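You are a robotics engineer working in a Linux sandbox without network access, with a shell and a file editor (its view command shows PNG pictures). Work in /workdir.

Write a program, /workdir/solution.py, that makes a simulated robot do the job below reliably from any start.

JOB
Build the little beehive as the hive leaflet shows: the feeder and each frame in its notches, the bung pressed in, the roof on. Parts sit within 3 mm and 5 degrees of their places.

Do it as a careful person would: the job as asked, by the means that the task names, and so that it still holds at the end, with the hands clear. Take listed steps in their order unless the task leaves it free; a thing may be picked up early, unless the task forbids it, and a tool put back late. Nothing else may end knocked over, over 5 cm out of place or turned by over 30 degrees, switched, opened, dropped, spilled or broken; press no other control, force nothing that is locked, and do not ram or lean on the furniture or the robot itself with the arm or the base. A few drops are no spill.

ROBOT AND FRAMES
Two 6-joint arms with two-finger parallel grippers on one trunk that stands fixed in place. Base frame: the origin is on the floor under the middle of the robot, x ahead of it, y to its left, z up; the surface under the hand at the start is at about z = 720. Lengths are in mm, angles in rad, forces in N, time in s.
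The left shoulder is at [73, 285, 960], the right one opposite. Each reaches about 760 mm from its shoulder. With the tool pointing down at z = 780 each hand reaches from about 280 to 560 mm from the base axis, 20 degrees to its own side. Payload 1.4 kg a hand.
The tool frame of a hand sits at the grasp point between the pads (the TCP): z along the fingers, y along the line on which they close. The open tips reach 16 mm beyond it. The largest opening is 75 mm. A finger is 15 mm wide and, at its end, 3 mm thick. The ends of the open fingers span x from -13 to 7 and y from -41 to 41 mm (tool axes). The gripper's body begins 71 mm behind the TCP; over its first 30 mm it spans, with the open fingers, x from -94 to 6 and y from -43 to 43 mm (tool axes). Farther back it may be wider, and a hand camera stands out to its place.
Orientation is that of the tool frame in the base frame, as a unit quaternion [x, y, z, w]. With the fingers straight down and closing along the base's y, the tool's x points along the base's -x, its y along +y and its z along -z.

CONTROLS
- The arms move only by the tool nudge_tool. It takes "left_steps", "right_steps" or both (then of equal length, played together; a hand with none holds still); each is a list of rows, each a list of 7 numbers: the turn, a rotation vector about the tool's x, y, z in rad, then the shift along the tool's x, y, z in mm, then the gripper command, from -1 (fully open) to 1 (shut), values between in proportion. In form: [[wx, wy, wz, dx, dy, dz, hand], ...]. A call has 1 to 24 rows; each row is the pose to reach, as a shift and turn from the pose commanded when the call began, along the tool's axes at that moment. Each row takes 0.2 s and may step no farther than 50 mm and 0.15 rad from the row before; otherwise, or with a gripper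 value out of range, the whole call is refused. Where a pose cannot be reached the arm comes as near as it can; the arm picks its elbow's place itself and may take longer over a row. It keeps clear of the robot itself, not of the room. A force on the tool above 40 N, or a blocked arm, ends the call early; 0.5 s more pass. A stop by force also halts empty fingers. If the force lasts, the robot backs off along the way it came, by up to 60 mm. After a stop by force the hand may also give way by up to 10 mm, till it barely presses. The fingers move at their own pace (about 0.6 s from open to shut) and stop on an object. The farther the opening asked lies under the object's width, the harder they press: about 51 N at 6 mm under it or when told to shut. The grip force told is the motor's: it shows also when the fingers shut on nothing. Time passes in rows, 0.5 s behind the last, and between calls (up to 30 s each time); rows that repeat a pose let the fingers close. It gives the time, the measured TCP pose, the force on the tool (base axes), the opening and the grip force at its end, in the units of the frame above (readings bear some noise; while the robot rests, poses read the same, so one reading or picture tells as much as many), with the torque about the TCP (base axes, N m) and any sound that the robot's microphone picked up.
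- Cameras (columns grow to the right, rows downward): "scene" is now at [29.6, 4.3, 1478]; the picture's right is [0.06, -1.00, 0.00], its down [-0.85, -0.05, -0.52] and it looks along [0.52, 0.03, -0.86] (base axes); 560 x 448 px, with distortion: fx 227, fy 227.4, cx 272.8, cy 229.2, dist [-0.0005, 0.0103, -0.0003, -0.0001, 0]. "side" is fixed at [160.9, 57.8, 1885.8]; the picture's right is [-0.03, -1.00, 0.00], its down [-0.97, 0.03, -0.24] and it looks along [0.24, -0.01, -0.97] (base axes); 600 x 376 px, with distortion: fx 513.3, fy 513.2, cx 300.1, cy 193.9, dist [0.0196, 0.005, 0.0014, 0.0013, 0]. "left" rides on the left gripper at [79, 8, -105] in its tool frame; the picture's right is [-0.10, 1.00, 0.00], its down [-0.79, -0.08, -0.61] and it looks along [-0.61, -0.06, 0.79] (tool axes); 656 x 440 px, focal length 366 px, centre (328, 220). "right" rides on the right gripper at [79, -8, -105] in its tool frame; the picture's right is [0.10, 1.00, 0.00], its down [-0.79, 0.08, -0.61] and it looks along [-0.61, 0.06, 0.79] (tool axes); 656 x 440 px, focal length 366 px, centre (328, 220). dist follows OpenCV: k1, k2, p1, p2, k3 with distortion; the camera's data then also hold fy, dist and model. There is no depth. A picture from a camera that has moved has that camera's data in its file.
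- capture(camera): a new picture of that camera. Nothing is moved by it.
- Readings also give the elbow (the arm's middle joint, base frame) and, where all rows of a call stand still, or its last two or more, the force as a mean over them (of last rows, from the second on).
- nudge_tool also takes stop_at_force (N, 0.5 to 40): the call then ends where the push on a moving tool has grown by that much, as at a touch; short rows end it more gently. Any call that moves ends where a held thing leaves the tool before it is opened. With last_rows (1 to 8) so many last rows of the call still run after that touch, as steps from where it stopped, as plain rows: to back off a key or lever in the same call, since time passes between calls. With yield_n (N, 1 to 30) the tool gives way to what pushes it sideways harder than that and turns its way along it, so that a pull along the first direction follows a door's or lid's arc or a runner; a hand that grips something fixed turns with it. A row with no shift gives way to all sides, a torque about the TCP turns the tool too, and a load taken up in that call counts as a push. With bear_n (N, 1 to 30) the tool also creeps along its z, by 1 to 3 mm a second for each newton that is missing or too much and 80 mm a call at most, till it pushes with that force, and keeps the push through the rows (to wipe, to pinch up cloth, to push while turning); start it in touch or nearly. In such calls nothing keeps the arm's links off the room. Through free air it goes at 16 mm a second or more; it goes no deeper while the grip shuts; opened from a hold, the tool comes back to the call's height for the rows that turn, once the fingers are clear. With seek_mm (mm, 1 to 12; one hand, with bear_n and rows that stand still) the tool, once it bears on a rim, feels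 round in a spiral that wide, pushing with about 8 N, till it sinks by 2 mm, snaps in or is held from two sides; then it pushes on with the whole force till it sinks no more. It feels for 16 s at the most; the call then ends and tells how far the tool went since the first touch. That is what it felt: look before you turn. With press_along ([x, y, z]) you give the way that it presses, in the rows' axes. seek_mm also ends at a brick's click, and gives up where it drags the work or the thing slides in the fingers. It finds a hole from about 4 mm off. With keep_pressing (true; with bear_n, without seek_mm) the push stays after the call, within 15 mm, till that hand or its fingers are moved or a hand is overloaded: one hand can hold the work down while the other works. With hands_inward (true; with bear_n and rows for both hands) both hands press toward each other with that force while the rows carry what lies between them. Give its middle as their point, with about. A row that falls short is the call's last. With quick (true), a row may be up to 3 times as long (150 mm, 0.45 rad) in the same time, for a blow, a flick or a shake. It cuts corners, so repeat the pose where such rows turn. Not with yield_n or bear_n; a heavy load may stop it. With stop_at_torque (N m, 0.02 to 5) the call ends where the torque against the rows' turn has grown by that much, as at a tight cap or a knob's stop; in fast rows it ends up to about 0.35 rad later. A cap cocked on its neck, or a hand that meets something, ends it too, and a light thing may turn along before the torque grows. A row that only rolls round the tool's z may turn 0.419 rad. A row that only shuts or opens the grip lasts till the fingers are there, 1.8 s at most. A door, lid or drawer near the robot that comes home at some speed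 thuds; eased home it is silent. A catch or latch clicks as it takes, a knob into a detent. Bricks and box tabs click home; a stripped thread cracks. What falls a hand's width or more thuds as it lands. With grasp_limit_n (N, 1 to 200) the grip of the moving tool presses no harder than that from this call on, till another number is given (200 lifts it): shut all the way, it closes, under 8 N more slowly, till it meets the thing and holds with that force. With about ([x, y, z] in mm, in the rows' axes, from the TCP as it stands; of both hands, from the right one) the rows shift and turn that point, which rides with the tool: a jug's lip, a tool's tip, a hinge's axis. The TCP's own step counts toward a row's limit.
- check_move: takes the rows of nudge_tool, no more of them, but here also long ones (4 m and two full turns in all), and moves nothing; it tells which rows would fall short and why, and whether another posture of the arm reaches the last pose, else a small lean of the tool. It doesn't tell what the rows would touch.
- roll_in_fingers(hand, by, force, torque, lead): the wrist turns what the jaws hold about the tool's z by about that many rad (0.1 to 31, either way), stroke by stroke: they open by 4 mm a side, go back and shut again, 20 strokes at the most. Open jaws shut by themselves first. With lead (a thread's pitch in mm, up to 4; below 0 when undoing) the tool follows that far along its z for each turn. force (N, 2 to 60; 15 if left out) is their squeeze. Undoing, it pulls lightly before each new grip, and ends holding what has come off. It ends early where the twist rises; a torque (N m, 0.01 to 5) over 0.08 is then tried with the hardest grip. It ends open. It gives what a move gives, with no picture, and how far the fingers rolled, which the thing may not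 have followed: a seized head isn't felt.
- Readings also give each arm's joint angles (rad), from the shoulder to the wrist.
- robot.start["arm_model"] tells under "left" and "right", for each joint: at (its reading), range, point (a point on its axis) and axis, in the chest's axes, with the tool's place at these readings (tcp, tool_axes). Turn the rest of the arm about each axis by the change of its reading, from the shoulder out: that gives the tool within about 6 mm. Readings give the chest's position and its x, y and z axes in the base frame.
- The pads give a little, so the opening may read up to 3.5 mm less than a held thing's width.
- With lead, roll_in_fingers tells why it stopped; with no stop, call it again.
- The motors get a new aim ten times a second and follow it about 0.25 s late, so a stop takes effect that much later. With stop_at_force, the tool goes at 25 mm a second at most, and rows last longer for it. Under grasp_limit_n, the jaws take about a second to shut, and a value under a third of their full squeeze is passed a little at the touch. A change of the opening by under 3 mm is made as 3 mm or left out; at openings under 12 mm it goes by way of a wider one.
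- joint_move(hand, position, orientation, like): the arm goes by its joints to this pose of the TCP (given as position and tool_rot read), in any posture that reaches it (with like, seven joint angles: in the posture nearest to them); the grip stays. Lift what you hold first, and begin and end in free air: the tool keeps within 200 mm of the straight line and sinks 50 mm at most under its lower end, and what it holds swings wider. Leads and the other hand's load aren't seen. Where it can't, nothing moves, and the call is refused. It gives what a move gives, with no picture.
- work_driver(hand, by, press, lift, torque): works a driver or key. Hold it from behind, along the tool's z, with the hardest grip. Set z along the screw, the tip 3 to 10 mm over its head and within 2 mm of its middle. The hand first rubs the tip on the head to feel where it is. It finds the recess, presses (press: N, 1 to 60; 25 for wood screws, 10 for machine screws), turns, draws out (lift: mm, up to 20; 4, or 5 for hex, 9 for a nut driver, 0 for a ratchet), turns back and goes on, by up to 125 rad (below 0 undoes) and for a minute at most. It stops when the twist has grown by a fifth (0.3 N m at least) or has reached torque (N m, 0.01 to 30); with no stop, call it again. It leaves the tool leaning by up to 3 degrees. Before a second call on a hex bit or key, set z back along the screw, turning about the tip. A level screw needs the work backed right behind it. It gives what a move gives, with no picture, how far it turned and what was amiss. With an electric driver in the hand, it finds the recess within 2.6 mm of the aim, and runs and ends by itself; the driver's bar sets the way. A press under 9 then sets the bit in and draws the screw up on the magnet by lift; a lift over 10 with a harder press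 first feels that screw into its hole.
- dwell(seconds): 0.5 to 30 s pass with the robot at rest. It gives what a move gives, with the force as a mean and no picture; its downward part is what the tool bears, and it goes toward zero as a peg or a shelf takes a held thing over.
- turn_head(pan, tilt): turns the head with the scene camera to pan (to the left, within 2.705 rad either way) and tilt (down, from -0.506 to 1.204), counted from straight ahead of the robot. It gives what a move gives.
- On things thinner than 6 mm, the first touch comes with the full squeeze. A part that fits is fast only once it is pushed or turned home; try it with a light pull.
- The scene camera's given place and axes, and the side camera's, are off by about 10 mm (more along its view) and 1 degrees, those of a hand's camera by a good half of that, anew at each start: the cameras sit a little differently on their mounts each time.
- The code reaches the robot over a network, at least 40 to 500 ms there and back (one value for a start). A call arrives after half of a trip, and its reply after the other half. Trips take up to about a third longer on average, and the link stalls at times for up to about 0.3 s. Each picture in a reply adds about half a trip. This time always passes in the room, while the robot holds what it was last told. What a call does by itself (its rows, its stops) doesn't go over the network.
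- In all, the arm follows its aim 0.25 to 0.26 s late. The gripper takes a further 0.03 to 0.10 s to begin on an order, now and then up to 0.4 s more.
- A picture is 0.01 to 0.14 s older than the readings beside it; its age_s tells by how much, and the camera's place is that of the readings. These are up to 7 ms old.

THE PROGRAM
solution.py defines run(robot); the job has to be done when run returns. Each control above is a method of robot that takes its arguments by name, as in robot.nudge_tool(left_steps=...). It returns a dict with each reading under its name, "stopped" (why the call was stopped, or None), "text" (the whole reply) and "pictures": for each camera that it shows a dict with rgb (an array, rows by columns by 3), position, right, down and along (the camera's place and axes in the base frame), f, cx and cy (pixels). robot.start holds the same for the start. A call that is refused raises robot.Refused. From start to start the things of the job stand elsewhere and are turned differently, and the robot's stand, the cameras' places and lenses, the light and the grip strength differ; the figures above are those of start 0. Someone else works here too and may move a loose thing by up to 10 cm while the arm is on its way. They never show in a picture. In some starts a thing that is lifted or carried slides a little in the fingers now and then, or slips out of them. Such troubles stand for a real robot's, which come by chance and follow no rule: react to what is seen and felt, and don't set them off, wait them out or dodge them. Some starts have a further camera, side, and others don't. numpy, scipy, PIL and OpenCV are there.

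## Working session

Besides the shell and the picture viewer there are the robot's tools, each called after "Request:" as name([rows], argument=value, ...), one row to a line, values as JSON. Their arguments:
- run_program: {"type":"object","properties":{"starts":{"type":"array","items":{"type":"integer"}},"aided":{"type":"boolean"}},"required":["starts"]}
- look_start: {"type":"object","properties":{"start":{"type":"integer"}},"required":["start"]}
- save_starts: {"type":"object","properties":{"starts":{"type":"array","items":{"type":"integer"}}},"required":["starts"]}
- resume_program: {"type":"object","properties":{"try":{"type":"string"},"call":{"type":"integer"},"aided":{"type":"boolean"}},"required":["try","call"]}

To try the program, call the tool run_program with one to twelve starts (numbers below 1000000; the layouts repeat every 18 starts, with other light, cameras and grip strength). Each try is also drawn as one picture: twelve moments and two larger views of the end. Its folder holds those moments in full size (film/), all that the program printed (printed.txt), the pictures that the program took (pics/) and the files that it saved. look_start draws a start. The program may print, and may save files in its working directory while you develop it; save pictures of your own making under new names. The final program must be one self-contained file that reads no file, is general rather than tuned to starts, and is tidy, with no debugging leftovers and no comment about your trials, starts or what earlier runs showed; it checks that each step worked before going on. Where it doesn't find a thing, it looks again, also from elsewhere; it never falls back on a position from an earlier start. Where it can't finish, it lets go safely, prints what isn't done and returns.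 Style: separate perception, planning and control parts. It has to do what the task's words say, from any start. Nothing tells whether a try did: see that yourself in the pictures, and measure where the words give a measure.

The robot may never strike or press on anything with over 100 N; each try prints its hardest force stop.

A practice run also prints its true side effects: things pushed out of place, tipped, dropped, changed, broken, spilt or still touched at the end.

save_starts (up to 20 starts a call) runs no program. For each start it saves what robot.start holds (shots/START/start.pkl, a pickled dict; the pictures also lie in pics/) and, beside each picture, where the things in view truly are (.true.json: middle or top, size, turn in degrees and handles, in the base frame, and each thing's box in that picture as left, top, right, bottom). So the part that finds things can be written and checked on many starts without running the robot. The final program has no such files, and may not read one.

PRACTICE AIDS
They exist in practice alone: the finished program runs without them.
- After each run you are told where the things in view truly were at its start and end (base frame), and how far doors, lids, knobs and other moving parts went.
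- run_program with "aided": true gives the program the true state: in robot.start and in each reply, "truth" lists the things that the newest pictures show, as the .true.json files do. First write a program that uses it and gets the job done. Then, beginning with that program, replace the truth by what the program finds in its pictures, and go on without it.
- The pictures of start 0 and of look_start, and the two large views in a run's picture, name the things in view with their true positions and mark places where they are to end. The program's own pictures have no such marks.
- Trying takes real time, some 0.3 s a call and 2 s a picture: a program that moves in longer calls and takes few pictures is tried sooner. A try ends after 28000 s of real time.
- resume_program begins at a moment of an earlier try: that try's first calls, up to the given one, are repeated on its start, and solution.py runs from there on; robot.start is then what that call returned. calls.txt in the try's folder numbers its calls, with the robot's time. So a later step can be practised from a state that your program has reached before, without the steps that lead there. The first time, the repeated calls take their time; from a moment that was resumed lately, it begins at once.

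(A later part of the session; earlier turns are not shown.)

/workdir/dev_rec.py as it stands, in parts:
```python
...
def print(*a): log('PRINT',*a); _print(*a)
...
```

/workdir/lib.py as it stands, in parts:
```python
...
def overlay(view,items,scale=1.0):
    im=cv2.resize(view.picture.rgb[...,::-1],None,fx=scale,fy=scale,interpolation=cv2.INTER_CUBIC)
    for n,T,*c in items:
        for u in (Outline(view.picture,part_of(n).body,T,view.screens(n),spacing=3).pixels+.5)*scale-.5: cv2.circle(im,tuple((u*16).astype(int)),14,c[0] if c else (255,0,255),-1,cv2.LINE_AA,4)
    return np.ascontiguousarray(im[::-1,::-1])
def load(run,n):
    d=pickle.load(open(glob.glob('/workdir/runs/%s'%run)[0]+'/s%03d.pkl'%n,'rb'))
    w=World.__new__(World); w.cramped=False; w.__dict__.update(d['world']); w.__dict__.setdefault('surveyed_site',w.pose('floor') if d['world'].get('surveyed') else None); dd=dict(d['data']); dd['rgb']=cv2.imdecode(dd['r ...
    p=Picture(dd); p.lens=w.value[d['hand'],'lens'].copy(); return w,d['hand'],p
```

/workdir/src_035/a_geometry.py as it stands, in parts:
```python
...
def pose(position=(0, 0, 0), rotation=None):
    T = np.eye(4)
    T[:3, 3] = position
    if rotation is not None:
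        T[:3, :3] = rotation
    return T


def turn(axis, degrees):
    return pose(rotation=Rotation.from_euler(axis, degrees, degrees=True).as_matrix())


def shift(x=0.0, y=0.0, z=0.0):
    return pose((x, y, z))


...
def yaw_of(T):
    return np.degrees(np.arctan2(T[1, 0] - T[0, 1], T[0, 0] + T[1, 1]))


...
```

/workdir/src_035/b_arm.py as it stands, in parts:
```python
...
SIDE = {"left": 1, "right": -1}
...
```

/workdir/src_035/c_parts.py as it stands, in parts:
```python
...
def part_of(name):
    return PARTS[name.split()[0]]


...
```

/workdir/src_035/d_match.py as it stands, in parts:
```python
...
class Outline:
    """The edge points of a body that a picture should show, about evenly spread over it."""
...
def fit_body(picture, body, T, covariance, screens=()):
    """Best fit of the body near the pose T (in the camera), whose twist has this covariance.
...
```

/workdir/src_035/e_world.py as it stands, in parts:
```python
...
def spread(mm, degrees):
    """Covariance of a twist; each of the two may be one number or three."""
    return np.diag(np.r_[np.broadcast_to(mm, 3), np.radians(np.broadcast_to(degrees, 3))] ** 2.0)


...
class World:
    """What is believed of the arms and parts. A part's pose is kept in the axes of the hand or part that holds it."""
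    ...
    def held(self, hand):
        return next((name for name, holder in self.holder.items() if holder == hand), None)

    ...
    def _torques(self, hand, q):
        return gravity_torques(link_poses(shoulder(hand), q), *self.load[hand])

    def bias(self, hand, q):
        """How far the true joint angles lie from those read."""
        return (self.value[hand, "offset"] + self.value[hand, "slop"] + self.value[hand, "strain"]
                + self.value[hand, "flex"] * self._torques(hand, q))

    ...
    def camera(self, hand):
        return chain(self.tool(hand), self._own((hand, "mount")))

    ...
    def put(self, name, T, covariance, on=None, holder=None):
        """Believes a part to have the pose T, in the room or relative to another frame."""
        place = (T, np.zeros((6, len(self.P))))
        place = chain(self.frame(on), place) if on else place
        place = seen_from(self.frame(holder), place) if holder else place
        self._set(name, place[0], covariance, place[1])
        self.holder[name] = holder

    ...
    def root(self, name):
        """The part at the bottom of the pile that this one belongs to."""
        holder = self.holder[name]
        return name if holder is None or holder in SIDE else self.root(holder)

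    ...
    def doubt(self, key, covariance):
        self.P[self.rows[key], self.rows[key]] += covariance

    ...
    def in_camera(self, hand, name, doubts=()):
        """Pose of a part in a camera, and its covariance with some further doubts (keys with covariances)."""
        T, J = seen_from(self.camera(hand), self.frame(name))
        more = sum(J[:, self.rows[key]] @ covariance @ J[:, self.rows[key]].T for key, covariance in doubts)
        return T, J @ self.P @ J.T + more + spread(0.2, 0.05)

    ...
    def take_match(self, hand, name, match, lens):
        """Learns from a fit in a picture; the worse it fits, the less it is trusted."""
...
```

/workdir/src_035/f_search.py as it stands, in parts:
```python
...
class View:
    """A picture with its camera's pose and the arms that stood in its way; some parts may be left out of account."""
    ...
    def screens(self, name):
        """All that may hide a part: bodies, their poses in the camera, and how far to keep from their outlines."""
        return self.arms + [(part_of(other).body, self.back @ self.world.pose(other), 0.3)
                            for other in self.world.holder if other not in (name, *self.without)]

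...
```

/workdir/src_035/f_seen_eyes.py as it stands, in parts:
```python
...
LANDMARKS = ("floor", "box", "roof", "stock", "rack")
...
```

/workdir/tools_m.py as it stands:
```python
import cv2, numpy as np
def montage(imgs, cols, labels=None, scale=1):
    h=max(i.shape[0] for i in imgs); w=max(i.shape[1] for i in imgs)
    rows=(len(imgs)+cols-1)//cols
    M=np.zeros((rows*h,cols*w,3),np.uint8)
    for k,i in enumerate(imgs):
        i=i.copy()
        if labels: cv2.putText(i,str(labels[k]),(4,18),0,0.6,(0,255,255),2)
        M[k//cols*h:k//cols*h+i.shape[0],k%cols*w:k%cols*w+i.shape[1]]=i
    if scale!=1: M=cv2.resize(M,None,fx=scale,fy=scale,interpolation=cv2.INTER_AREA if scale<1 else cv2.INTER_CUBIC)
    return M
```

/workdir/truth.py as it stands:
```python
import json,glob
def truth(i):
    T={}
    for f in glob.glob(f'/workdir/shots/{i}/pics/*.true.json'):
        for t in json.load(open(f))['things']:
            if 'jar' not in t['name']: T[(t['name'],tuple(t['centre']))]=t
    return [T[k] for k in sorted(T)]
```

View /workdir/v/out.png

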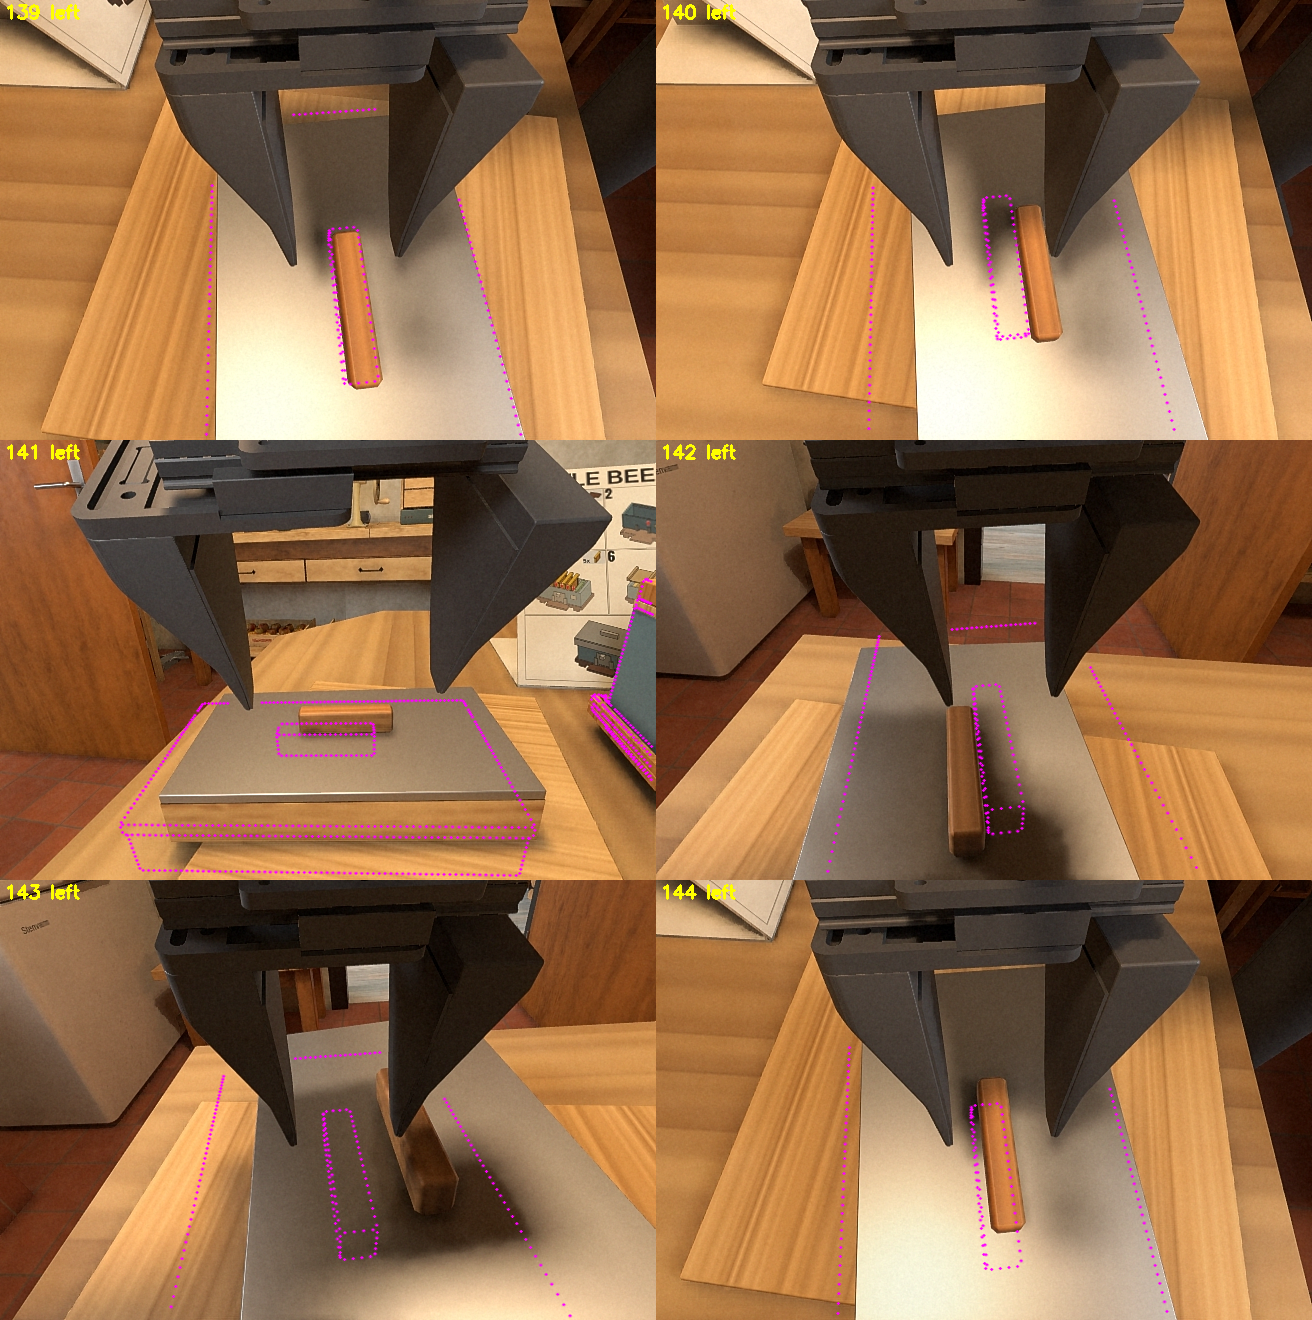

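```bash
cd /workdir && cat src/b_arm.py src/e_world.py; grep -n -E "^(479|48[0-9]|49[0-9]|50[0-2])\b" runs/035_start130/trace.txt | cut -c1-260
```

```text
# ======================================================================================
# The robot: kinematics and shape
# ======================================================================================

SIDE = {"left": 1, "right": -1}
OTHER = {"left": "right", "right": "left"}
DOWN = pose(rotation=np.diag([-1.0, 1.0, -1.0]))
OPEN_WIDTH = 75.0
JOINT_LOW = np.array([-1.9, -1.536, 0.44, -1.536, -1.42, -2.059])
JOINT_HIGH = np.array([1.9, 2.059, 3.054, 1.536, 1.42, 2.059])
JOINT_AXES = (2, 1, 1, 1, 0, 2)
UPPER_ARM, FOREARM, WRIST = 264.0, np.array([-60.0, 0.0, 245.0]), 74.0
STRAIGHT_ELBOW = np.arctan2(-FOREARM[0], FOREARM[2])
TCP_OFFSET, FINGERTIP = np.array([44.0, 0.0, 166.3]), np.array([0.0, 0.0, 15.8])
STIFFNESS = np.array([80.0, 80.0, 80.0, 10.0, 10.0, 10.0])  # N m per rad
FRICTION = np.radians([0.15, 0.3, 0.15, 0.2, 0.2, 0.2])  # how far each joint trails its command
CAMERA_MOUNT = {"left": from_twist(np.r_[79.1, 7.6, -105.0, np.radians([-28.43, -31.35, 91.74])]),
                "right": from_twist(np.r_[79.0, -8.0, -104.3, np.radians([-30.58, -27.72, 81.09])])}


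def shoulder(hand):
    return shift(60, 300 * SIDE[hand], 960)


def hinge(axis, angle):
    T = np.zeros(np.shape(angle) + (4, 4))
    i, j = (axis + 1) % 3, (axis + 2) % 3
    T[..., axis, axis] = T[..., 3, 3] = 1
    T[..., i, i] = T[..., j, j] = np.cos(angle)
    T[..., j, i] = np.sin(angle)
    T[..., i, j] = -np.sin(angle)
    return T


LINK_STEPS = (pose(), shift(x=20), shift(z=UPPER_ARM), pose(FOREARM) @ turn("y", 180), shift(z=-WRIST), pose())


def link_poses(base, q):
    """Poses of the six links and of the tool, for any number of postures."""
    poses = [base]
    for k, (step, axis) in enumerate(zip(LINK_STEPS, JOINT_AXES)):
        poses.append(poses[-1] @ step @ hinge(axis, q[..., k]))
    return np.stack(poses[1:] + [poses[-1] @ DOWN @ pose(TCP_OFFSET)], -3)


def joint_angles(base, tool):
    """Elbow-up postures for tool poses; a pose out of reach gets a straight elbow, which is out of range."""
    wrist = inverse(base) @ tool @ pose(-TCP_OFFSET) @ DOWN
    x, y, z = (wrist[..., k, 3] for k in range(3))
    heading = np.arctan2(y, x)
    M = hinge(2, -heading) @ wrist
    pitch = np.arctan2(M[..., 0, 2], M[..., 2, 2])
    out, up = np.hypot(x, y) - 20 + WRIST * np.sin(pitch), z + WRIST * np.cos(pitch)
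    reach, forearm = np.hypot(out, up), np.linalg.norm(FOREARM)
    bend = np.arccos(np.clip((reach ** 2 - UPPER_ARM ** 2 - forearm ** 2) / (2 * UPPER_ARM * forearm), -1, 1))
    lean = np.arctan2(out, up) - np.arctan2(forearm * np.sin(bend), UPPER_ARM + forearm * np.cos(bend))
    elbow = bend + STRAIGHT_ELBOW
    return np.stack([heading, lean, elbow, pitch - lean - elbow + np.pi, np.arcsin(np.clip(-M[..., 1, 2], -1, 1)),
                     np.arctan2(M[..., 1, 0], M[..., 1, 1])], -1)


def joint_margin(q):
    """How far (rad) postures stay from the joints' limits; for the elbow, 100 mm of spare reach count as 1."""
    spare_reach = 0.645 * ((q[..., 2] - STRAIGHT_ELBOW) ** 2 - (JOINT_LOW[2] - STRAIGHT_ELBOW) ** 2)
    return np.minimum(np.minimum(q - JOINT_LOW, JOINT_HIGH - q).min(-1), spare_reach)


def within_limits(q):
    """The nearest posture that the joints allow; where the elbow has to bend, the hand keeps its direction."""
    return np.clip(q + max(JOINT_LOW[2] - q[2], 0) * np.array([0, -0.49, 1, -0.51, 0, 0]), JOINT_LOW, JOINT_HIGH)


def gravity_torques(poses, load=0.0, load_at=FINGERTIP):
    """Torques (N m) that the weight of the links and of a load (kg, in tool axes) puts on the joints."""
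    links = np.array([1, 2, 3, 4, 6, 6])
    centres = np.array([(0, 0, 132), FOREARM / 2, (0, 0, -37), (0, 0, 0), (-35, 0, -100), load_at], float)
    weights = 9.81e-3 * np.array([1.3, 1.0, 0.45, 0.4, 0.6, load]) * (links >= np.arange(6)[:, None])
    levers = weights @ apply(poses[links], centres[:, None])[:, 0] - weights.sum(1)[:, None] * poses[:6, :3, 3]
    axes = poses[np.arange(6), :3, JOINT_AXES]
    return levers[:, 0] * axes[:, 1] - levers[:, 1] * axes[:, 0]


def sag(q, *load):
    """How far (rad) the joints give way to a load; the motors themselves bear the links."""
    links = link_poses(pose(), q)
    return (gravity_torques(links, *load) - gravity_torques(links)) / STIFFNESS


# A finger's sections from tip to root (z, back and front in x, thickness): as it looks, and the room it needs.
FINGER = np.array([(15.8, -5.4, 5.3, 2.74), (3.2, -16.9, 5.9, 4.47), (-13, -27.6, 6.7, 6.7), (-53.8, -54.7, 8.4, 21.9)])
FINGER_ROOM = np.array([(15.8, -5.4, 5.3, 2.7), (11, -9.8, 5.5, 3.4), (6, -14.3, 5.8, 4.1), (1, -19, 6, 5),
                        (-5, -24.7, 6.3, 6.2), (-13, -32, 6.7, 8), (-21, -39.5, 7, 10.5), (-29, -47.5, 7.4, 13.2),
                        (-37, -57, 7.7, 16), (-45, -70, 8, 19), (-54, -85, 8.4, 22)])
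# Rounded bars of the arm: link (6 is the tool), the two ends, radius.
ARM_BARS = ((1, (0, 0, 150), (0, 0, 264), 46), (2, (0, 0, 0), (-60, 0, 60), 46), (2, (-60, 0, 60), (-60, 0, 245), 42),
            (3, (0, 0, 0), (0, 0, -74), 42), (3, (0, 0, -74), (70, 0, -74), 36),
            (6, (-44, 0, -115), (-44, 0, -190), 33), (6, (-83, 0, -100), (-83, 0, -105), 17),
            (6, (-16, 0, -128), (75, 0, -128), 11), (6, (85, -8, -122), (85, 8, -122), 19))


def finger_solids(width, sections):
    return [loft(*[((back, front), span(width / 2, width / 2 + thick, side), z) for z, back, front, thick in pair])
            for side in (1, -1) for pair in zip(sections, sections[1:])]


@functools.lru_cache(maxsize=None)
def finger_outline(width):
    """The fingers as their own camera sees them."""
    body = Body(finger_solids(width, FINGER), 1.5)
    x, y, z = body.points.T
    joint = np.isclose(z[:, None], FINGER[1:, 0]).any(1)
    body.keep_edges((z > -50) & ~joint & ~((np.abs(y) < width / 2 + 0.01) & (x > 3) & (z < 15.7)))
    body.outline_only[:] = True
    return body


@functools.lru_cache(maxsize=None)
def gripper_body(width):
    roots = [block((-98, 8), span(width / 2, width / 2 + 23, side), (-70, -54)) for side in (1, -1)]
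    return Body(finger_solids(width, FINGER_ROOM) + roots + [block((-98, 8), (-43, 43), (-95, -62))], 0)


LINK_BODIES = [(link, Body([block(*np.c_[np.minimum(a, b) - 0.9 * r, np.maximum(a, b) + 0.9 * r])], 0))
               for link, a, b, r in ARM_BARS]


@functools.lru_cache(maxsize=None)
def arm_balls(width):
    """Balls that fill an arm: rows of link, centre and radius."""
    balls = [(link, *centre, r) for link, a, b, r in ARM_BARS
             for centre in np.linspace(a, b, 2 + int(np.linalg.norm(np.subtract(a, b)) / r))]
    balls += [(6, x, y, -80, 17) for x in np.linspace(-85, -5, 5) for y in (-30, 0, 30)]
    for side in (1, -1):
        balls += [(6, x, side * (width / 2 + 11), -64, 13) for x in np.linspace(-88, -2, 7)]
        for z, back, front, thick in FINGER_ROOM:
            xs, ys = np.linspace(back, front, 2 + int((front - back) / 9)), np.linspace(0, thick, 2 + int(thick / 8))
            balls += [(6, x, side * (width / 2 + y), z, 0) for y in ys for x in xs
                      if y in (0, thick) or x in (back, front)]
    return np.array(balls)
# ======================================================================================
# Perception II: one Kalman filter over the arms' errors and the places of all parts
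# ======================================================================================

SLOP = np.radians(0.12)
FLEX = np.array([0, 0.001, 0.001, 0.008, 0.018, 0.008])
STRAIN = np.diag(np.radians([0.2, 0.2, 0.2, 0.7, 1.0, 0.7]) ** 2)


def spread(mm, degrees):
    """Covariance of a twist; each of the two may be one number or three."""
    return np.diag(np.r_[np.broadcast_to(mm, 3), np.radians(np.broadcast_to(degrees, 3))] ** 2.0)


def doubt_about(centre, mm, degrees):
    """Covariance of a part that may have shifted, and turned about a point or pose given in its own axes."""
    A = adjoint(centre if centre.ndim == 2 else pose(centre))
    return A @ spread(mm, degrees) @ A.T


ARM_ERRORS = {"offset": np.diag(np.radians([1.5, 1.5, 2, 2, 2, 2]) ** 2),
              "flex": np.diag([0, 0.002, 0.002, 0.009, 0.009, 0.012]) ** 2,
              "slop": np.eye(6) * SLOP ** 2,
              "strain": np.zeros((6, 6)),
              "base": spread(7, 0.7),
              "mount": spread(4.5, 0.7),
              "lens": np.diag([0.003, 2.5, 2.5, 0.008]) ** 2}


def chain(a, b):
    """Product of two poses, each with the Jacobian of its twist."""
    return a[0] @ b[0], adjoint(inverse(b[0])) @ a[1] + b[1]


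def seen_from(a, b):
    return chain((inverse(a[0]), -adjoint(a[0]) @ a[1]), b)


class World:
    """What is believed of the arms and parts. A part's pose is kept in the axes of the hand or part that holds it."""

    def __init__(self):
        self.value, self.rows, self.P = {}, {}, np.zeros((0, 0))
        self.holder, self.reading, self.told, self.width = {}, {}, {}, {}
        self.load = {hand: (0.0, FINGERTIP) for hand in SIDE}
        self.surveyed_site, self.cramped = None, False
        for hand in SIDE:
            for key, covariance in ARM_ERRORS.items():
                usual = {"base": shoulder(hand), "mount": CAMERA_MOUNT[hand], "flex": FLEX}
                self._set((hand, key), usual.get(key, np.zeros(len(covariance))), covariance)

    def _set(self, key, value, covariance, J=None):
        """Gives a key a new value: a function of the state so far (J), plus fresh uncertainty."""
        size = len(covariance)
        J = np.zeros((size, len(self.P))) if J is None else J
        if key not in self.rows:
            self.rows[key] = slice(len(self.P), len(self.P) + size)
            self.P, J = np.pad(self.P, (0, size)), np.pad(J, ((0, 0), (0, size)))
        rows, cross = self.rows[key], J @ self.P
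        self.P[rows], self.P[:, rows] = cross, cross.T
        self.P[rows, rows] = cross @ J.T + covariance
        self.value[key] = value

    def _own(self, key):
        return self.value[key], np.eye(len(self.P))[self.rows[key]]

    # ---- the arms

    def read(self, hand, tool):
        """Takes in the tool pose that the motors tell."""
        q = joint_angles(shoulder(hand), tool)
        kept = np.exp(-np.sum((q - self.reading.get(hand, q)) ** 2) / 0.6 ** 2)
        slop, J = self._own((hand, "slop"))
        self._set((hand, "slop"), kept * slop, (1 - kept ** 2) * ARM_ERRORS["slop"], kept * J)
        self.reading[hand] = q

    def strain(self, hand, touching):
        """While a hand presses on something, its joints bend further by an unknown amount."""
        self._set((hand, "strain"), np.zeros(6), STRAIN * touching)

    def held(self, hand):
        return next((name for name, holder in self.holder.items() if holder == hand), None)

    def bear(self, hand, weight):
        """Notes how much weight (kg) bears on a hand: at the middle of its part, or else on its fingertips."""
        name = self.held(hand)
        self.load[hand] = (weight, apply(self.value[name], part_of(name).body.middle) if name else FINGERTIP)

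    def _torques(self, hand, q):
        return gravity_torques(link_poses(shoulder(hand), q), *self.load[hand])

    def bias(self, hand, q):
        """How far the true joint angles lie from those read."""
        return (self.value[hand, "offset"] + self.value[hand, "slop"] + self.value[hand, "strain"]
                + self.value[hand, "flex"] * self._torques(hand, q))

    def links(self, hand):
        return link_poses(self.value[hand, "base"], self.posture(hand))

    def tool(self, hand):
        base, J = self._own((hand, "base"))
        links = self.links(hand)
        back = inverse(links[-1])
        J = adjoint(back @ base) @ J
        turns = np.array([adjoint(back @ link)[:, 3 + axis] for link, axis in zip(links, JOINT_AXES)]).T
        for key in ("offset", "slop", "strain"):
            J[:, self.rows[hand, key]] = turns
        J[:, self.rows[hand, "flex"]] = turns * self._torques(hand, self.reading[hand])
        return links[-1], J

    def camera(self, hand):
        return chain(self.tool(hand), self._own((hand, "mount")))

    def reading_for(self, hand, posture):
        """The joint angles that the motors will tell when the arm truly has this posture."""
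        return posture - self.bias(hand, posture - self.value[hand, "offset"])

    # ---- the parts

    def frame(self, name):
        """Pose and Jacobian of a part, or of a hand's tool."""
        if name in SIDE:
            return self.tool(name)
        holder = self.holder[name]
        return chain(self.frame(holder), self._own(name)) if holder else self._own(name)

    def pose(self, name):
        if name in SIDE:
            return self.links(name)[-1]
        return self.pose(self.holder[name]) @ self.value[name] if self.holder[name] else self.value[name]

    def site(self):
        """The axes in which the table is laid out: those of the hive's floor as the survey finds it."""
        return self.pose("floor") if self.surveyed_site is None else self.surveyed_site

    def posture(self, hand):
        return self.reading[hand] + self.bias(hand, self.reading[hand])

    def put(self, name, T, covariance, on=None, holder=None):
        """Believes a part to have the pose T, in the room or relative to another frame."""
        place = (T, np.zeros((6, len(self.P))))
        place = chain(self.frame(on), place) if on else place
        place = seen_from(self.frame(holder), place) if holder else place
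        self._set(name, place[0], covariance, place[1])
        self.holder[name] = holder

    def hand_to(self, name, holder, covariance):
        self.put(name, pose(), covariance, on=name, holder=holder)

    def root(self, name):
        """The part at the bottom of the pile that this one belongs to."""
        holder = self.holder[name]
        return name if holder is None or holder in SIDE else self.root(holder)

    def pile(self, name):
        """A part and all that it carries."""
        return [name] + [above for other, holder in self.holder.items() if holder == name for above in self.pile(other)]

    def doubt(self, key, covariance):
        self.P[self.rows[key], self.rows[key]] += covariance

    def forget(self, name):
        self.holder.pop(name, None)

    def relative(self, a, b):
        """Pose of b in a, and its covariance."""
        T, J = seen_from(self.frame(a), self.frame(b))
        return T, J @ self.P @ J.T

    def sideways_doubt(self, a, b):
        """By how much (mm) the place of b on a may be wrong."""
        return np.sqrt(np.linalg.eigvalsh(self.relative(a, b)[1][:2, :2]).max())

    def in_camera(self, hand, name, doubts=()):
        """Pose of a part in a camera, and its covariance with some further doubts (keys with covariances)."""
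        T, J = seen_from(self.camera(hand), self.frame(name))
        more = sum(J[:, self.rows[key]] @ covariance @ J[:, self.rows[key]].T for key, covariance in doubts)
        return T, J @ self.P @ J.T + more + spread(0.2, 0.05)

    # ---- measurements

    def _update(self, measure, information, pull):
        """Iterated update; measure() gives the measurement's offset from the belief, and its Jacobian."""
        prior, step = dict(self.value), np.zeros(len(self.P))
        for _ in range(3):
            offset, H = measure()
            gain = self.P @ H.T @ np.linalg.inv(np.eye(len(H)) + information @ H @ self.P @ H.T)
            step = gain @ (pull + information @ (offset + H @ step))
            for key, value in prior.items():
                change = step[self.rows[key]]
                self.value[key] = value @ from_twist(change) if value.ndim == 2 else value + change
        self.P = self.P - gain @ information @ H @ self.P
        self.P = (self.P + self.P.T) / 2

    def take_match(self, hand, name, match, lens):
        """Learns from a fit in a picture; the worse it fits, the less it is trusted."""
        def measure():
            T, J = seen_from(self.camera(hand), self.frame(name))
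            now, lens_J = self._own((hand, "lens"))
            return np.r_[to_twist(inverse(T) @ match.T), lens - now], np.vstack([J, lens_J])

        noise = np.pad(spread(0.15, 0.05) + match.rivalry, (0, 4))
        soften = np.linalg.inv(np.eye(10) * np.exp(12 * max(0.85 - match.score, 0)) + match.information @ noise)
        self._update(measure, soften @ match.information, soften @ match.pull)

    def take_fact(self, a, b, T, covariance):
        """Learns that b has the pose T in a."""
        def measure():
            now, J = seen_from(self.frame(a), self.frame(b))
            return to_twist(inverse(now) @ T), J

        self._update(measure, np.linalg.inv(covariance), np.zeros(6))


# In the site's axes: the leaflet behind the hive and the shelf to its right.
SURROUNDINGS = Body([*[block((168 + 0.25 * z, 380), (-215, 215), (z, z + 55)) for z in range(0, 275, 55)],
                     block((-700, 700), (-1200, -652), (-700, 1200))], 0)


def arm_bodies(world, hand, posture=None):
    links = world.links(hand) if posture is None else link_poses(world.value[hand, "base"], posture)
    return [(gripper_body(round(world.width[hand])), links[-1])] + [(body, links[k]) for k, body in LINK_BODIES]


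def scenery(world, without=()):
    """Bodies and their poses: what stands round the hive, and all parts but those named."""
    bodies = [(part_of(name).body, world.pose(name)) for name in world.holder if name not in without]
    return bodies + ([(SURROUNDINGS, world.site())] if "floor" in world.holder else [])


def distances(points, bodies, limit):
    """Distance of points (any shape) from the nearest body, no more than limit."""
    flat = points.reshape(-1, 3)
    out = np.broadcast_to(limit, points.shape[:-1]).astype(float).ravel()
    low, high = flat.min(0) - out.max(), flat.max(0) + out.max()
    for body, T in bodies:
        middle, half = apply(T, body.middle), np.abs(T[:3, :3]) @ (body.high - body.middle)
        if (middle + half > low).all() and (middle - half < high).all():
            out = body.distance(apply(inverse(T), flat), out)
    return out.reshape(points.shape[:-1])
341:479 l 12 t932.5 [532.7 405.1 847.8] lead [-3.6 -1.2 -5.3] [-0.   0.9 -0.3] F [4.7 0.5 1. ] w 39.7 0.1 
342:481 l 5 t935.3 [524.2 411.5 805.4] lead [-1.5  1.  -2.3] [ 0.   0.3 -0.2] F [-9.8 -0.8 -0.3] w 39.7 0.0 
343:482 l 1 t936.2 [524.6 411.3 806.5] lead [-0.   0.5  1.6] [-0.2 -0.3 -0.1] F [-0.3 -1.2  0.2] w 39.7 0.1 
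344:483 l 1 t937.2 [528.3 412.1 809.4] lead [-0.8  0.2  2.1] [-0.1 -0.1  0.2] F [11.1 -0.3 -0.6] w 39.7 0.0 
345:484 l 7 t939.3 [524.  417.2 791.7] lead [-2.1  1.4 -9.6] [-0.2  0.7 -0. ] F [ 2.2 -0.7  3.9] w 39.6 0.0 
346:485 l 1 t940.2 [525.4 417.7 791.1] lead [ -1.7   1.4 -14.6] [-0.6  0.4  0.1] F [-6.4 -1.7  3.2] w 39.6 0.0 
347:486 l 4 t941.7 [529.4 406.7 837.1] lead [-0.9 -3.5 -1.1] [-0.1  0.3  0.3] F [ 4.2 -0.4 -1.1] w 39.7 0.0 
348:487 l 16 t945.7 [ 285.   303.9 1215.2] lead [-2.4 -1.   6.5] [-0.3 -0.8  0.2] F [ 0.2  0.7 -3.7] w 39.7 0.0 
349:488 l 15 t951.1 [529.  425.6 849.9] lead [-0.4  3.6 -3.8] [0.1 0.2 0.1] F [10.5  0.5  1.4] w 39.7 0.0 
350:490 l 16 t959.2 [382.9 390.6 886.1] lead [-1.6 -0.2  2.1] [-0.2 -0.2  0.1] F [ 5.4  0.8 -0.1] w 74.6 0.0 
351:492 l 13 t979.2 [521.4 403.7 841.8] lead [ 1.8 -1.7 -3.7] [ 0.5 -0.8  0.2] F [-0.7  0.7  0.2] w 39.7 0.1 
352:494 l 1 t1010.3 [512.7 400.1 827.6] lead [-2.  -3.7  1.1] [-0.4  0.7 -0.3] F [5.6 1.4 0. ] w 39.7 0.0 
353:496 l 24 t1023.4 [481.7 404.8 840. ] lead [-0.2 -1.   0.1] [-0.2  0.1 -0.6] F [ 1.6 -0.3  0. ] w 39.7 0.1 
354:497 l 21 t1028.5 [537.8 418.7 846.1] lead [ 0.1 -2.2 -0.3] [ 0.1  0.1 -0.4] F [11.6  0.9 -0.3] w 39.7 0.1 
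355:499 l 4 t1031.2 [535.3 426.2 816.4] lead [-1.7 -0.1 -2.9] [-0.   0.5 -0.3] F [-2.1 -0.9  0.3] w 39.7 0.0 
356:500 l 6 t1033.1 [534.3 431.1 792.7] lead [-3.   1.  -5.6] [0. 1. 0.] F [-0.7  1.1  0.4] w 39.7 0.1 
357:501 l 3 t1034.7 [530.8 431.7 789.9] lead [ 0.5  0.4 -2.8] [ 0.1 -0.3 -0.2] F [-1.7 -0.2  0.9] w 15.7 59.1 
358:502 l 3 t1036.0 [529.5 430.8 810.2] lead [ 3.3  4.4 14.6] [ 1.6 -1.4 -0.1] F [12.2  0.7 -4.2] w 15.7 59.2 
```

```bash
cd /workdir && export OMP_NUM_THREADS=1 OPENBLAS_NUM_THREADS=1; cat > q1.py <<'E'
from lib import *
prev=None
for n in range(132,147):
    w,h,p=load('035_start130',n)
    cam=w.camera(h)[0]
    R=w.pose('roof') if 'roof' in w.holder else None
    print(n,h,'q',np.degrees(w.reading[h]).round(1),'bias',np.degrees(w.bias(h,w.reading[h])).round(1),'torq',w._torques(h,w.reading[h]).round(1)[3:],'roof',None if R is None else (R[:3,3].round(),R[2,:2].round(3)))
E
python q1.py
```

```text
132 left q [11.3 63.5 50.6 31.5  3.4  2.1] bias [-1.3  0.9 -0.4 -5.5  0.2  1.5] torq [ 0.7 -0.   0. ] roof (array([697., 410., 723.]), array([-0.07, -0.03]))
133 left q [ 23.   41.8  64.2  69.  -23.   24.2] bias [-1.3  0.8 -0.4 -5.6  0.5  1.5] torq [ 0.1  0.2 -0. ] roof None
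134 left q [ 29.5  26.1  88.6  48.3 -19.9 -40.5] bias [-1.3  0.8 -0.4 -5.6  0.4  1.5] torq [ 0.3  0.1 -0. ] roof None
135 left q [ 17.   23.8 106.5  16.9  -9.9 -13.5] bias [-1.4  0.8 -0.4 -5.5  0.3  1.5] torq [ 0.6  0.  -0. ] roof (array([662., 412., 726.]), array([-0.01, -0.  ]))
136 left q [13.3 64.3 53.5 18.1 -9.1 -9.3] bias [-1.3  0.9 -0.4 -5.5  0.3  1.5] torq [0.8 0.  0. ] roof (array([665., 410., 726.]), array([-0.01, -0.  ]))
137 left q [ 29.4  19.6  99.1  59.8 -23.8  17.5] bias [-1.3  0.8 -0.3 -5.6  0.4  1.5] torq [-0.   0.2 -0. ] roof None
138 left q [-0.5 25.6 89.5 72.4 25.   0.9] bias [-1.3  0.9 -0.3 -5.6 -0.   1.6] torq [-0.2 -0.2  0. ] roof None
139 left q [  2.6  65.8  37.4  84.8  14.  -85.2] bias [-1.3  0.9 -0.3 -5.6 -0.   1.6] torq [-0.2 -0.1 -0. ] roof (array([544., 408., 726.]), array([-0.02, -0.01]))
140 left q [  4.9  66.6  35.9  85.6  14.8 -87.1] bias [-1.4  0.9 -0.2 -5.6 -0.   1.6] torq [-0.2 -0.1 -0. ] roof (array([542., 409., 722.]), array([-0.04,  0.  ]))
141 left q [ 15.2   5.5 121.4  29.1   0.7  -0. ] bias [-1.4  0.8 -0.3 -5.6  0.2  1.6] torq [ 0.5 -0.   0. ] roof (array([525., 424., 722.]), array([0.02, 0.01]))
142 left q [12.5 63.1 38.6 84.6 14.8 85.4] bias [-1.4  0.8 -0.2 -5.6  0.1  1.5] torq [-0.1 -0.   0. ] roof (array([543., 410., 723.]), array([-0.02, -0.  ]))
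143 left q [12.3 59.  51.7 77.8 14.8 85.3] bias [-1.4  0.7 -0.3 -5.7  0.1  1.6] torq [-0.2 -0.   0. ] roof (array([525., 405., 712.]), array([-0.06, -0.01]))
144 left q [  3.9  67.   35.8  84.2  14.8 -86.3] bias [-1.4  0.8 -0.2 -5.7  0.   1.6] torq [-0.2 -0.1 -0. ] roof (array([561., 424., 734.]), array([0.02, 0.  ]))
145 left q [  5.4  67.5  43.   77.9  15.3 -88. ] bias [-1.4  0.7 -0.3 -5.7 -0.3  1.5] torq [-0.3 -0.4 -0. ] roof (array([551., 421., 750.]), array([-0.02,  0.  ]))
146 left q [-30.1  -7.6 145.5 -34.8 -12.3  58.6] bias [-1.4  0.8 -0.2 -5.5  0.3  1.5] torq [ 2.   0.1 -0.1] roof (array([ 428.,  -16., 1029.]), array([-0.87, -0.5 ]))
```

```bash
cd /workdir && export OMP_NUM_THREADS=1 OPENBLAS_NUM_THREADS=1; cat > q2.py <<'E'
from lib import *
w0,h,p=load('035_start130',139); R=w0.pose('roof'); R=shift(544,408,726)@turn('z',yaw_of(R))
I=[];L=[]
for n in range(137,145):
    w,h,p=load('035_start130',n)
    w.put('roof',R,spread(1.5,0.5))
    v=View(w,h,p)
    doubts=[((h,'slop'),np.diag(np.radians([0.5,0.5,0.5,4,2,2])**2))]
    T,C=w.in_camera(h,'roof',doubts)
    m=fit_body(p,part_of('roof').body,T,C,v.screens('roof'))
    w.doubt(*doubts[0]); b=w.bias(h,w.reading[h]); w.take_match(h,'roof',m,p.lens)
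    print(n,'%.2f'%m.score,m.count,np.degrees(w.bias(h,w.reading[h])-b).round(1),w.pose('roof')[:3,3].round(),w._torques(h,w.reading[h]).round(2)[3:])
    I.append(overlay(v,[('roof',T),('roof',m.T,(0,255,0))]));L.append(str(n))
cv2.imwrite('v/out.png',montage(I,3,L,0.7))
E
python q2.py
```

```text
137 0.82 300 [-0.  -0.1  0.   0.   0.  -0.7] [544. 408. 726.] [-0.02  0.17 -0.02]
138 0.77 293 [-0.   0.1  0.2 -0.6  0.4  0.1] [544. 408. 726.] [-0.21 -0.16  0.02]
139 0.79 152 [ 0.  -0.5 -0.2 -0.2 -0.2 -0.6] [544. 408. 726.] [-0.18 -0.14 -0.01]
140 0.76 134 [-0.4 -1.  -0.5 -2.2  1.1 -0.2] [544. 408. 725.] [-0.18 -0.15 -0.01]
141 0.80 396 [ 0.2 -0.1  0.1 -0.2 -0.3 -0.8] [544. 408. 726.] [ 0.47 -0.    0.  ]
142 0.87 150 [-0.1 -1.3 -0.6 -1.8  0.3 -0.2] [544. 408. 725.] [-0.15 -0.05  0.01]
143 0.82 139 [ 0.1  0.6  0.4  0.6 -0.1 -0.3] [544. 408. 727.] [-0.19 -0.05  0.01]
144 0.76 142 [ 0.2  0.2  0.1  0.5 -0.1 -0.5] [544. 408. 726.] [-0.16 -0.15 -0.01]
```

View /workdir/v/out.png

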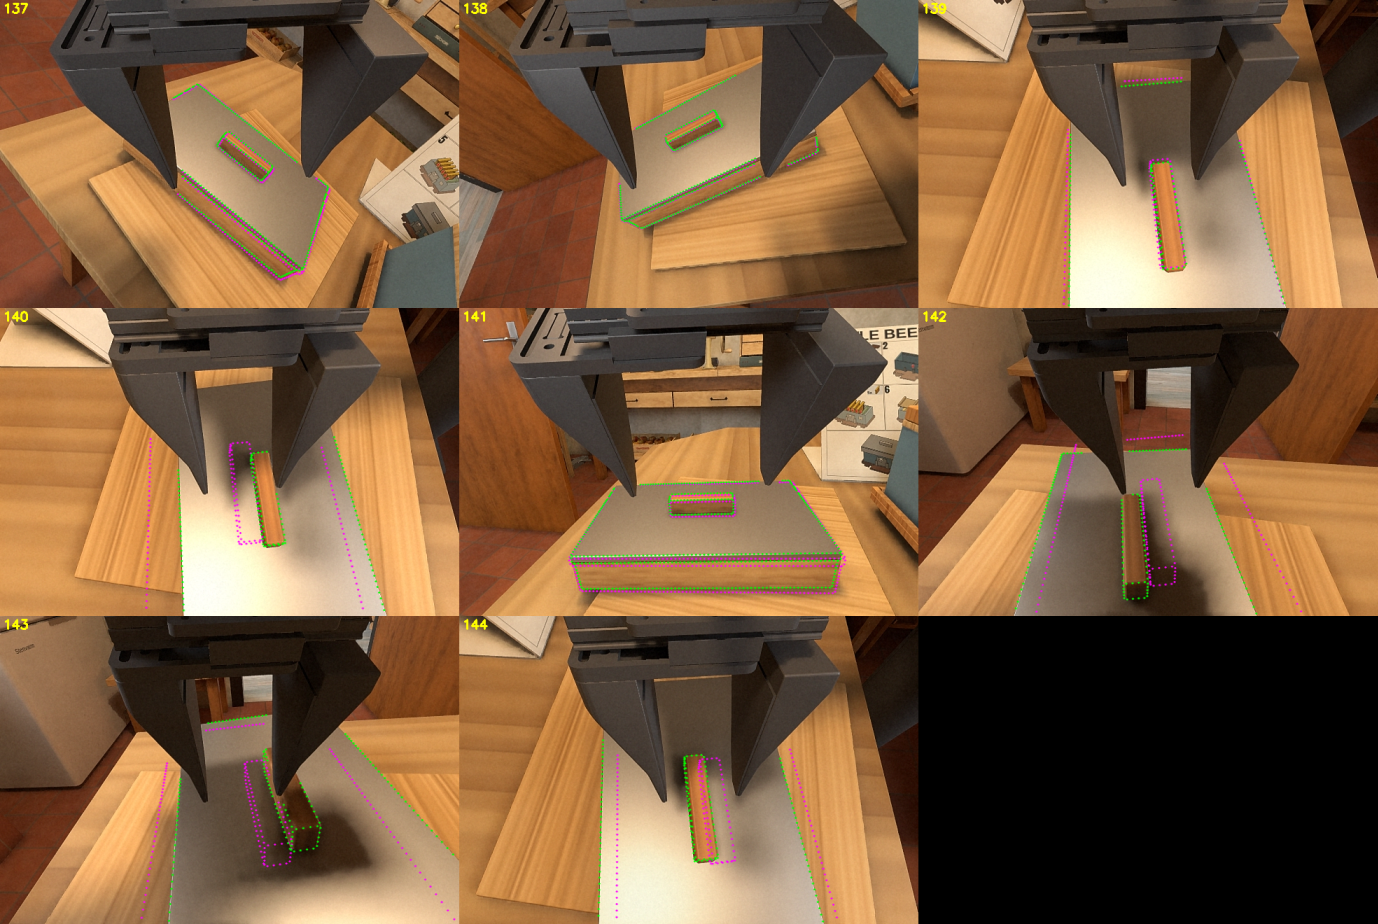

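```bash
cd /workdir && export OMP_NUM_THREADS=1 OPENBLAS_NUM_THREADS=1; cat > q3.py <<'E'
from lib import *
import pickle
rows=[]
for d in sorted(glob.glob('runs/03[1-5]_start*')):
    run=d.split('/')[1]
    for f in sorted(glob.glob(d+'/s[0-9][0-9][0-9].pkl')):
        n=int(f[-7:-4]); D=pickle.load(open(f,'rb')); W=D['world']; h=D['hand']
        w=World.__new__(World); w.__dict__.update(W)
        t=w._torques(h,w.reading[h])
        rows.append((run,n,h,t,w.reading[h],w.held(h)))
pickle.dump(rows,open('v/torq.pkl','wb'))
t=np.array([r[3] for r in rows]); print(len(t)); 
for j in (1,2,3,4): print(j,np.percentile(t[:,j],[0,1,3,10,25,50,75,90,100]).round(2))
E
time python q3.py; ls runs | cut -d_ -f1 | uniq -c | tail -8
```

```text
2929
1 [-0.5   1.51  3.06  4.5   5.99  8.38 10.69 11.78 14.13]
2 [1.87 2.95 3.92 4.38 4.75 5.07 5.38 5.59 6.81]
3 [-0.63 -0.31 -0.16  0.01  0.25  0.53  0.78  0.95  1.95]
4 [-0.46 -0.31 -0.25 -0.16 -0.04  0.02  0.11  0.22  0.74]
      6 028
      6 029
      1 030
      6 031
      1 032
      6 033
      6 034
      6 035
real	0m12.497s
user	0m4.624s
sys	0m2.276s
```

```bash
cd /workdir && export OMP_NUM_THREADS=1 OPENBLAS_NUM_THREADS=1; cat > q4.py <<'E'
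from lib import *
import pickle,random
rows=pickle.load(open('v/torq.pkl','rb')); random.seed(1)
pick=[r for r in rows if r[1]>22 and (r[3][3]<0.0 or random.random()<0.06)]
print(len(pick)); out=[]
for run,n,h,t,q,held in pick:
    w,h,p=load(run,n); v=View(w,h,p)
    sizes={name:len(Outline(p,part_of(name).body,v.back@w.pose(name),v.screens(name))) for name in LANDMARKS+('crown',) if name in w.holder and w.root(name) not in SIDE and w.holder[w.root(name)] not in SIDE}
    if not sizes: continue
    name=max(sizes,key=sizes.get)
    if sizes[name]<120: continue
    doubts=[((h,'slop'),np.diag(np.radians([0.3,0.3,0.3,2,1,1])**2))]
    T,C=w.in_camera(h,name,doubts)
    m=fit_body(p,part_of(name).body,T,C,v.screens(name))
    if m.score<0.68: continue
    w.doubt(*doubts[0]); b=w.bias(h,w.reading[h]); w.take_match(h,name,m,p.lens)
    out.append((run,n,h,name,m.score,t,q,np.degrees(w.bias(h,w.reading[h])-b),held))
pickle.dump(out,open('v/jerr.pkl','wb'))
E
time timeout 560 python q4.py; python - <<'E'
import pickle,numpy as np
np.set_printoptions(precision=1,suppress=True,linewidth=170)
o=pickle.load(open('/workdir/v/jerr.pkl','rb'))
t=np.array([r[5][3] for r in o]); e=np.array([r[7][1:4].sum() for r in o])
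for lo,hi in ((-1,-.3),(-.3,-.2),(-.2,-.1),(-.1,0),(0,.3),(.3,2)):
    k=(t>lo)&(t<=hi); print(lo,hi,k.sum(),np.percentile(e[k],[0,5,25,50,75,95,100]))
for r in o:
    if np.abs(r[7][1:4].sum())>1.2 or np.abs(r[7][4:]).max()>1.2: print(r[0],r[1],r[2],r[3],'%.2f'%r[4],r[5][3:].round(2).tolist(),np.degrees(r[6]),r[7],r[8])
E
```

```text
299
-1 -0.3 6 [-0.4 -0.3 -0.1  0.   0.1  0.2  0.2]
-0.3 -0.2 17 [-0.4 -0.3 -0.1 -0.   0.   0.1  0.1]
-0.2 -0.1 35 [-3.1 -0.7 -0.2 -0.1  0.1  0.2  0.2]
-0.1 0 56 [-0.4 -0.3 -0.1 -0.   0.1  0.4  0.5]
0 0.3 23 [-0.4 -0.3 -0.   0.1  0.2  0.3  0.3]
0.3 2 91 [-1.1 -0.2 -0.1 -0.   0.1  0.2  0.3]
035_start130 142 left roof 0.86 [-0.15, -0.05, 0.01] [12.5 63.1 38.6 84.6 14.8 85.4] [ 0.  -0.6 -0.3 -2.2  0.2  0.2] None
real	5m1.580s
user	4m44.318s
sys	0m9.724s
```

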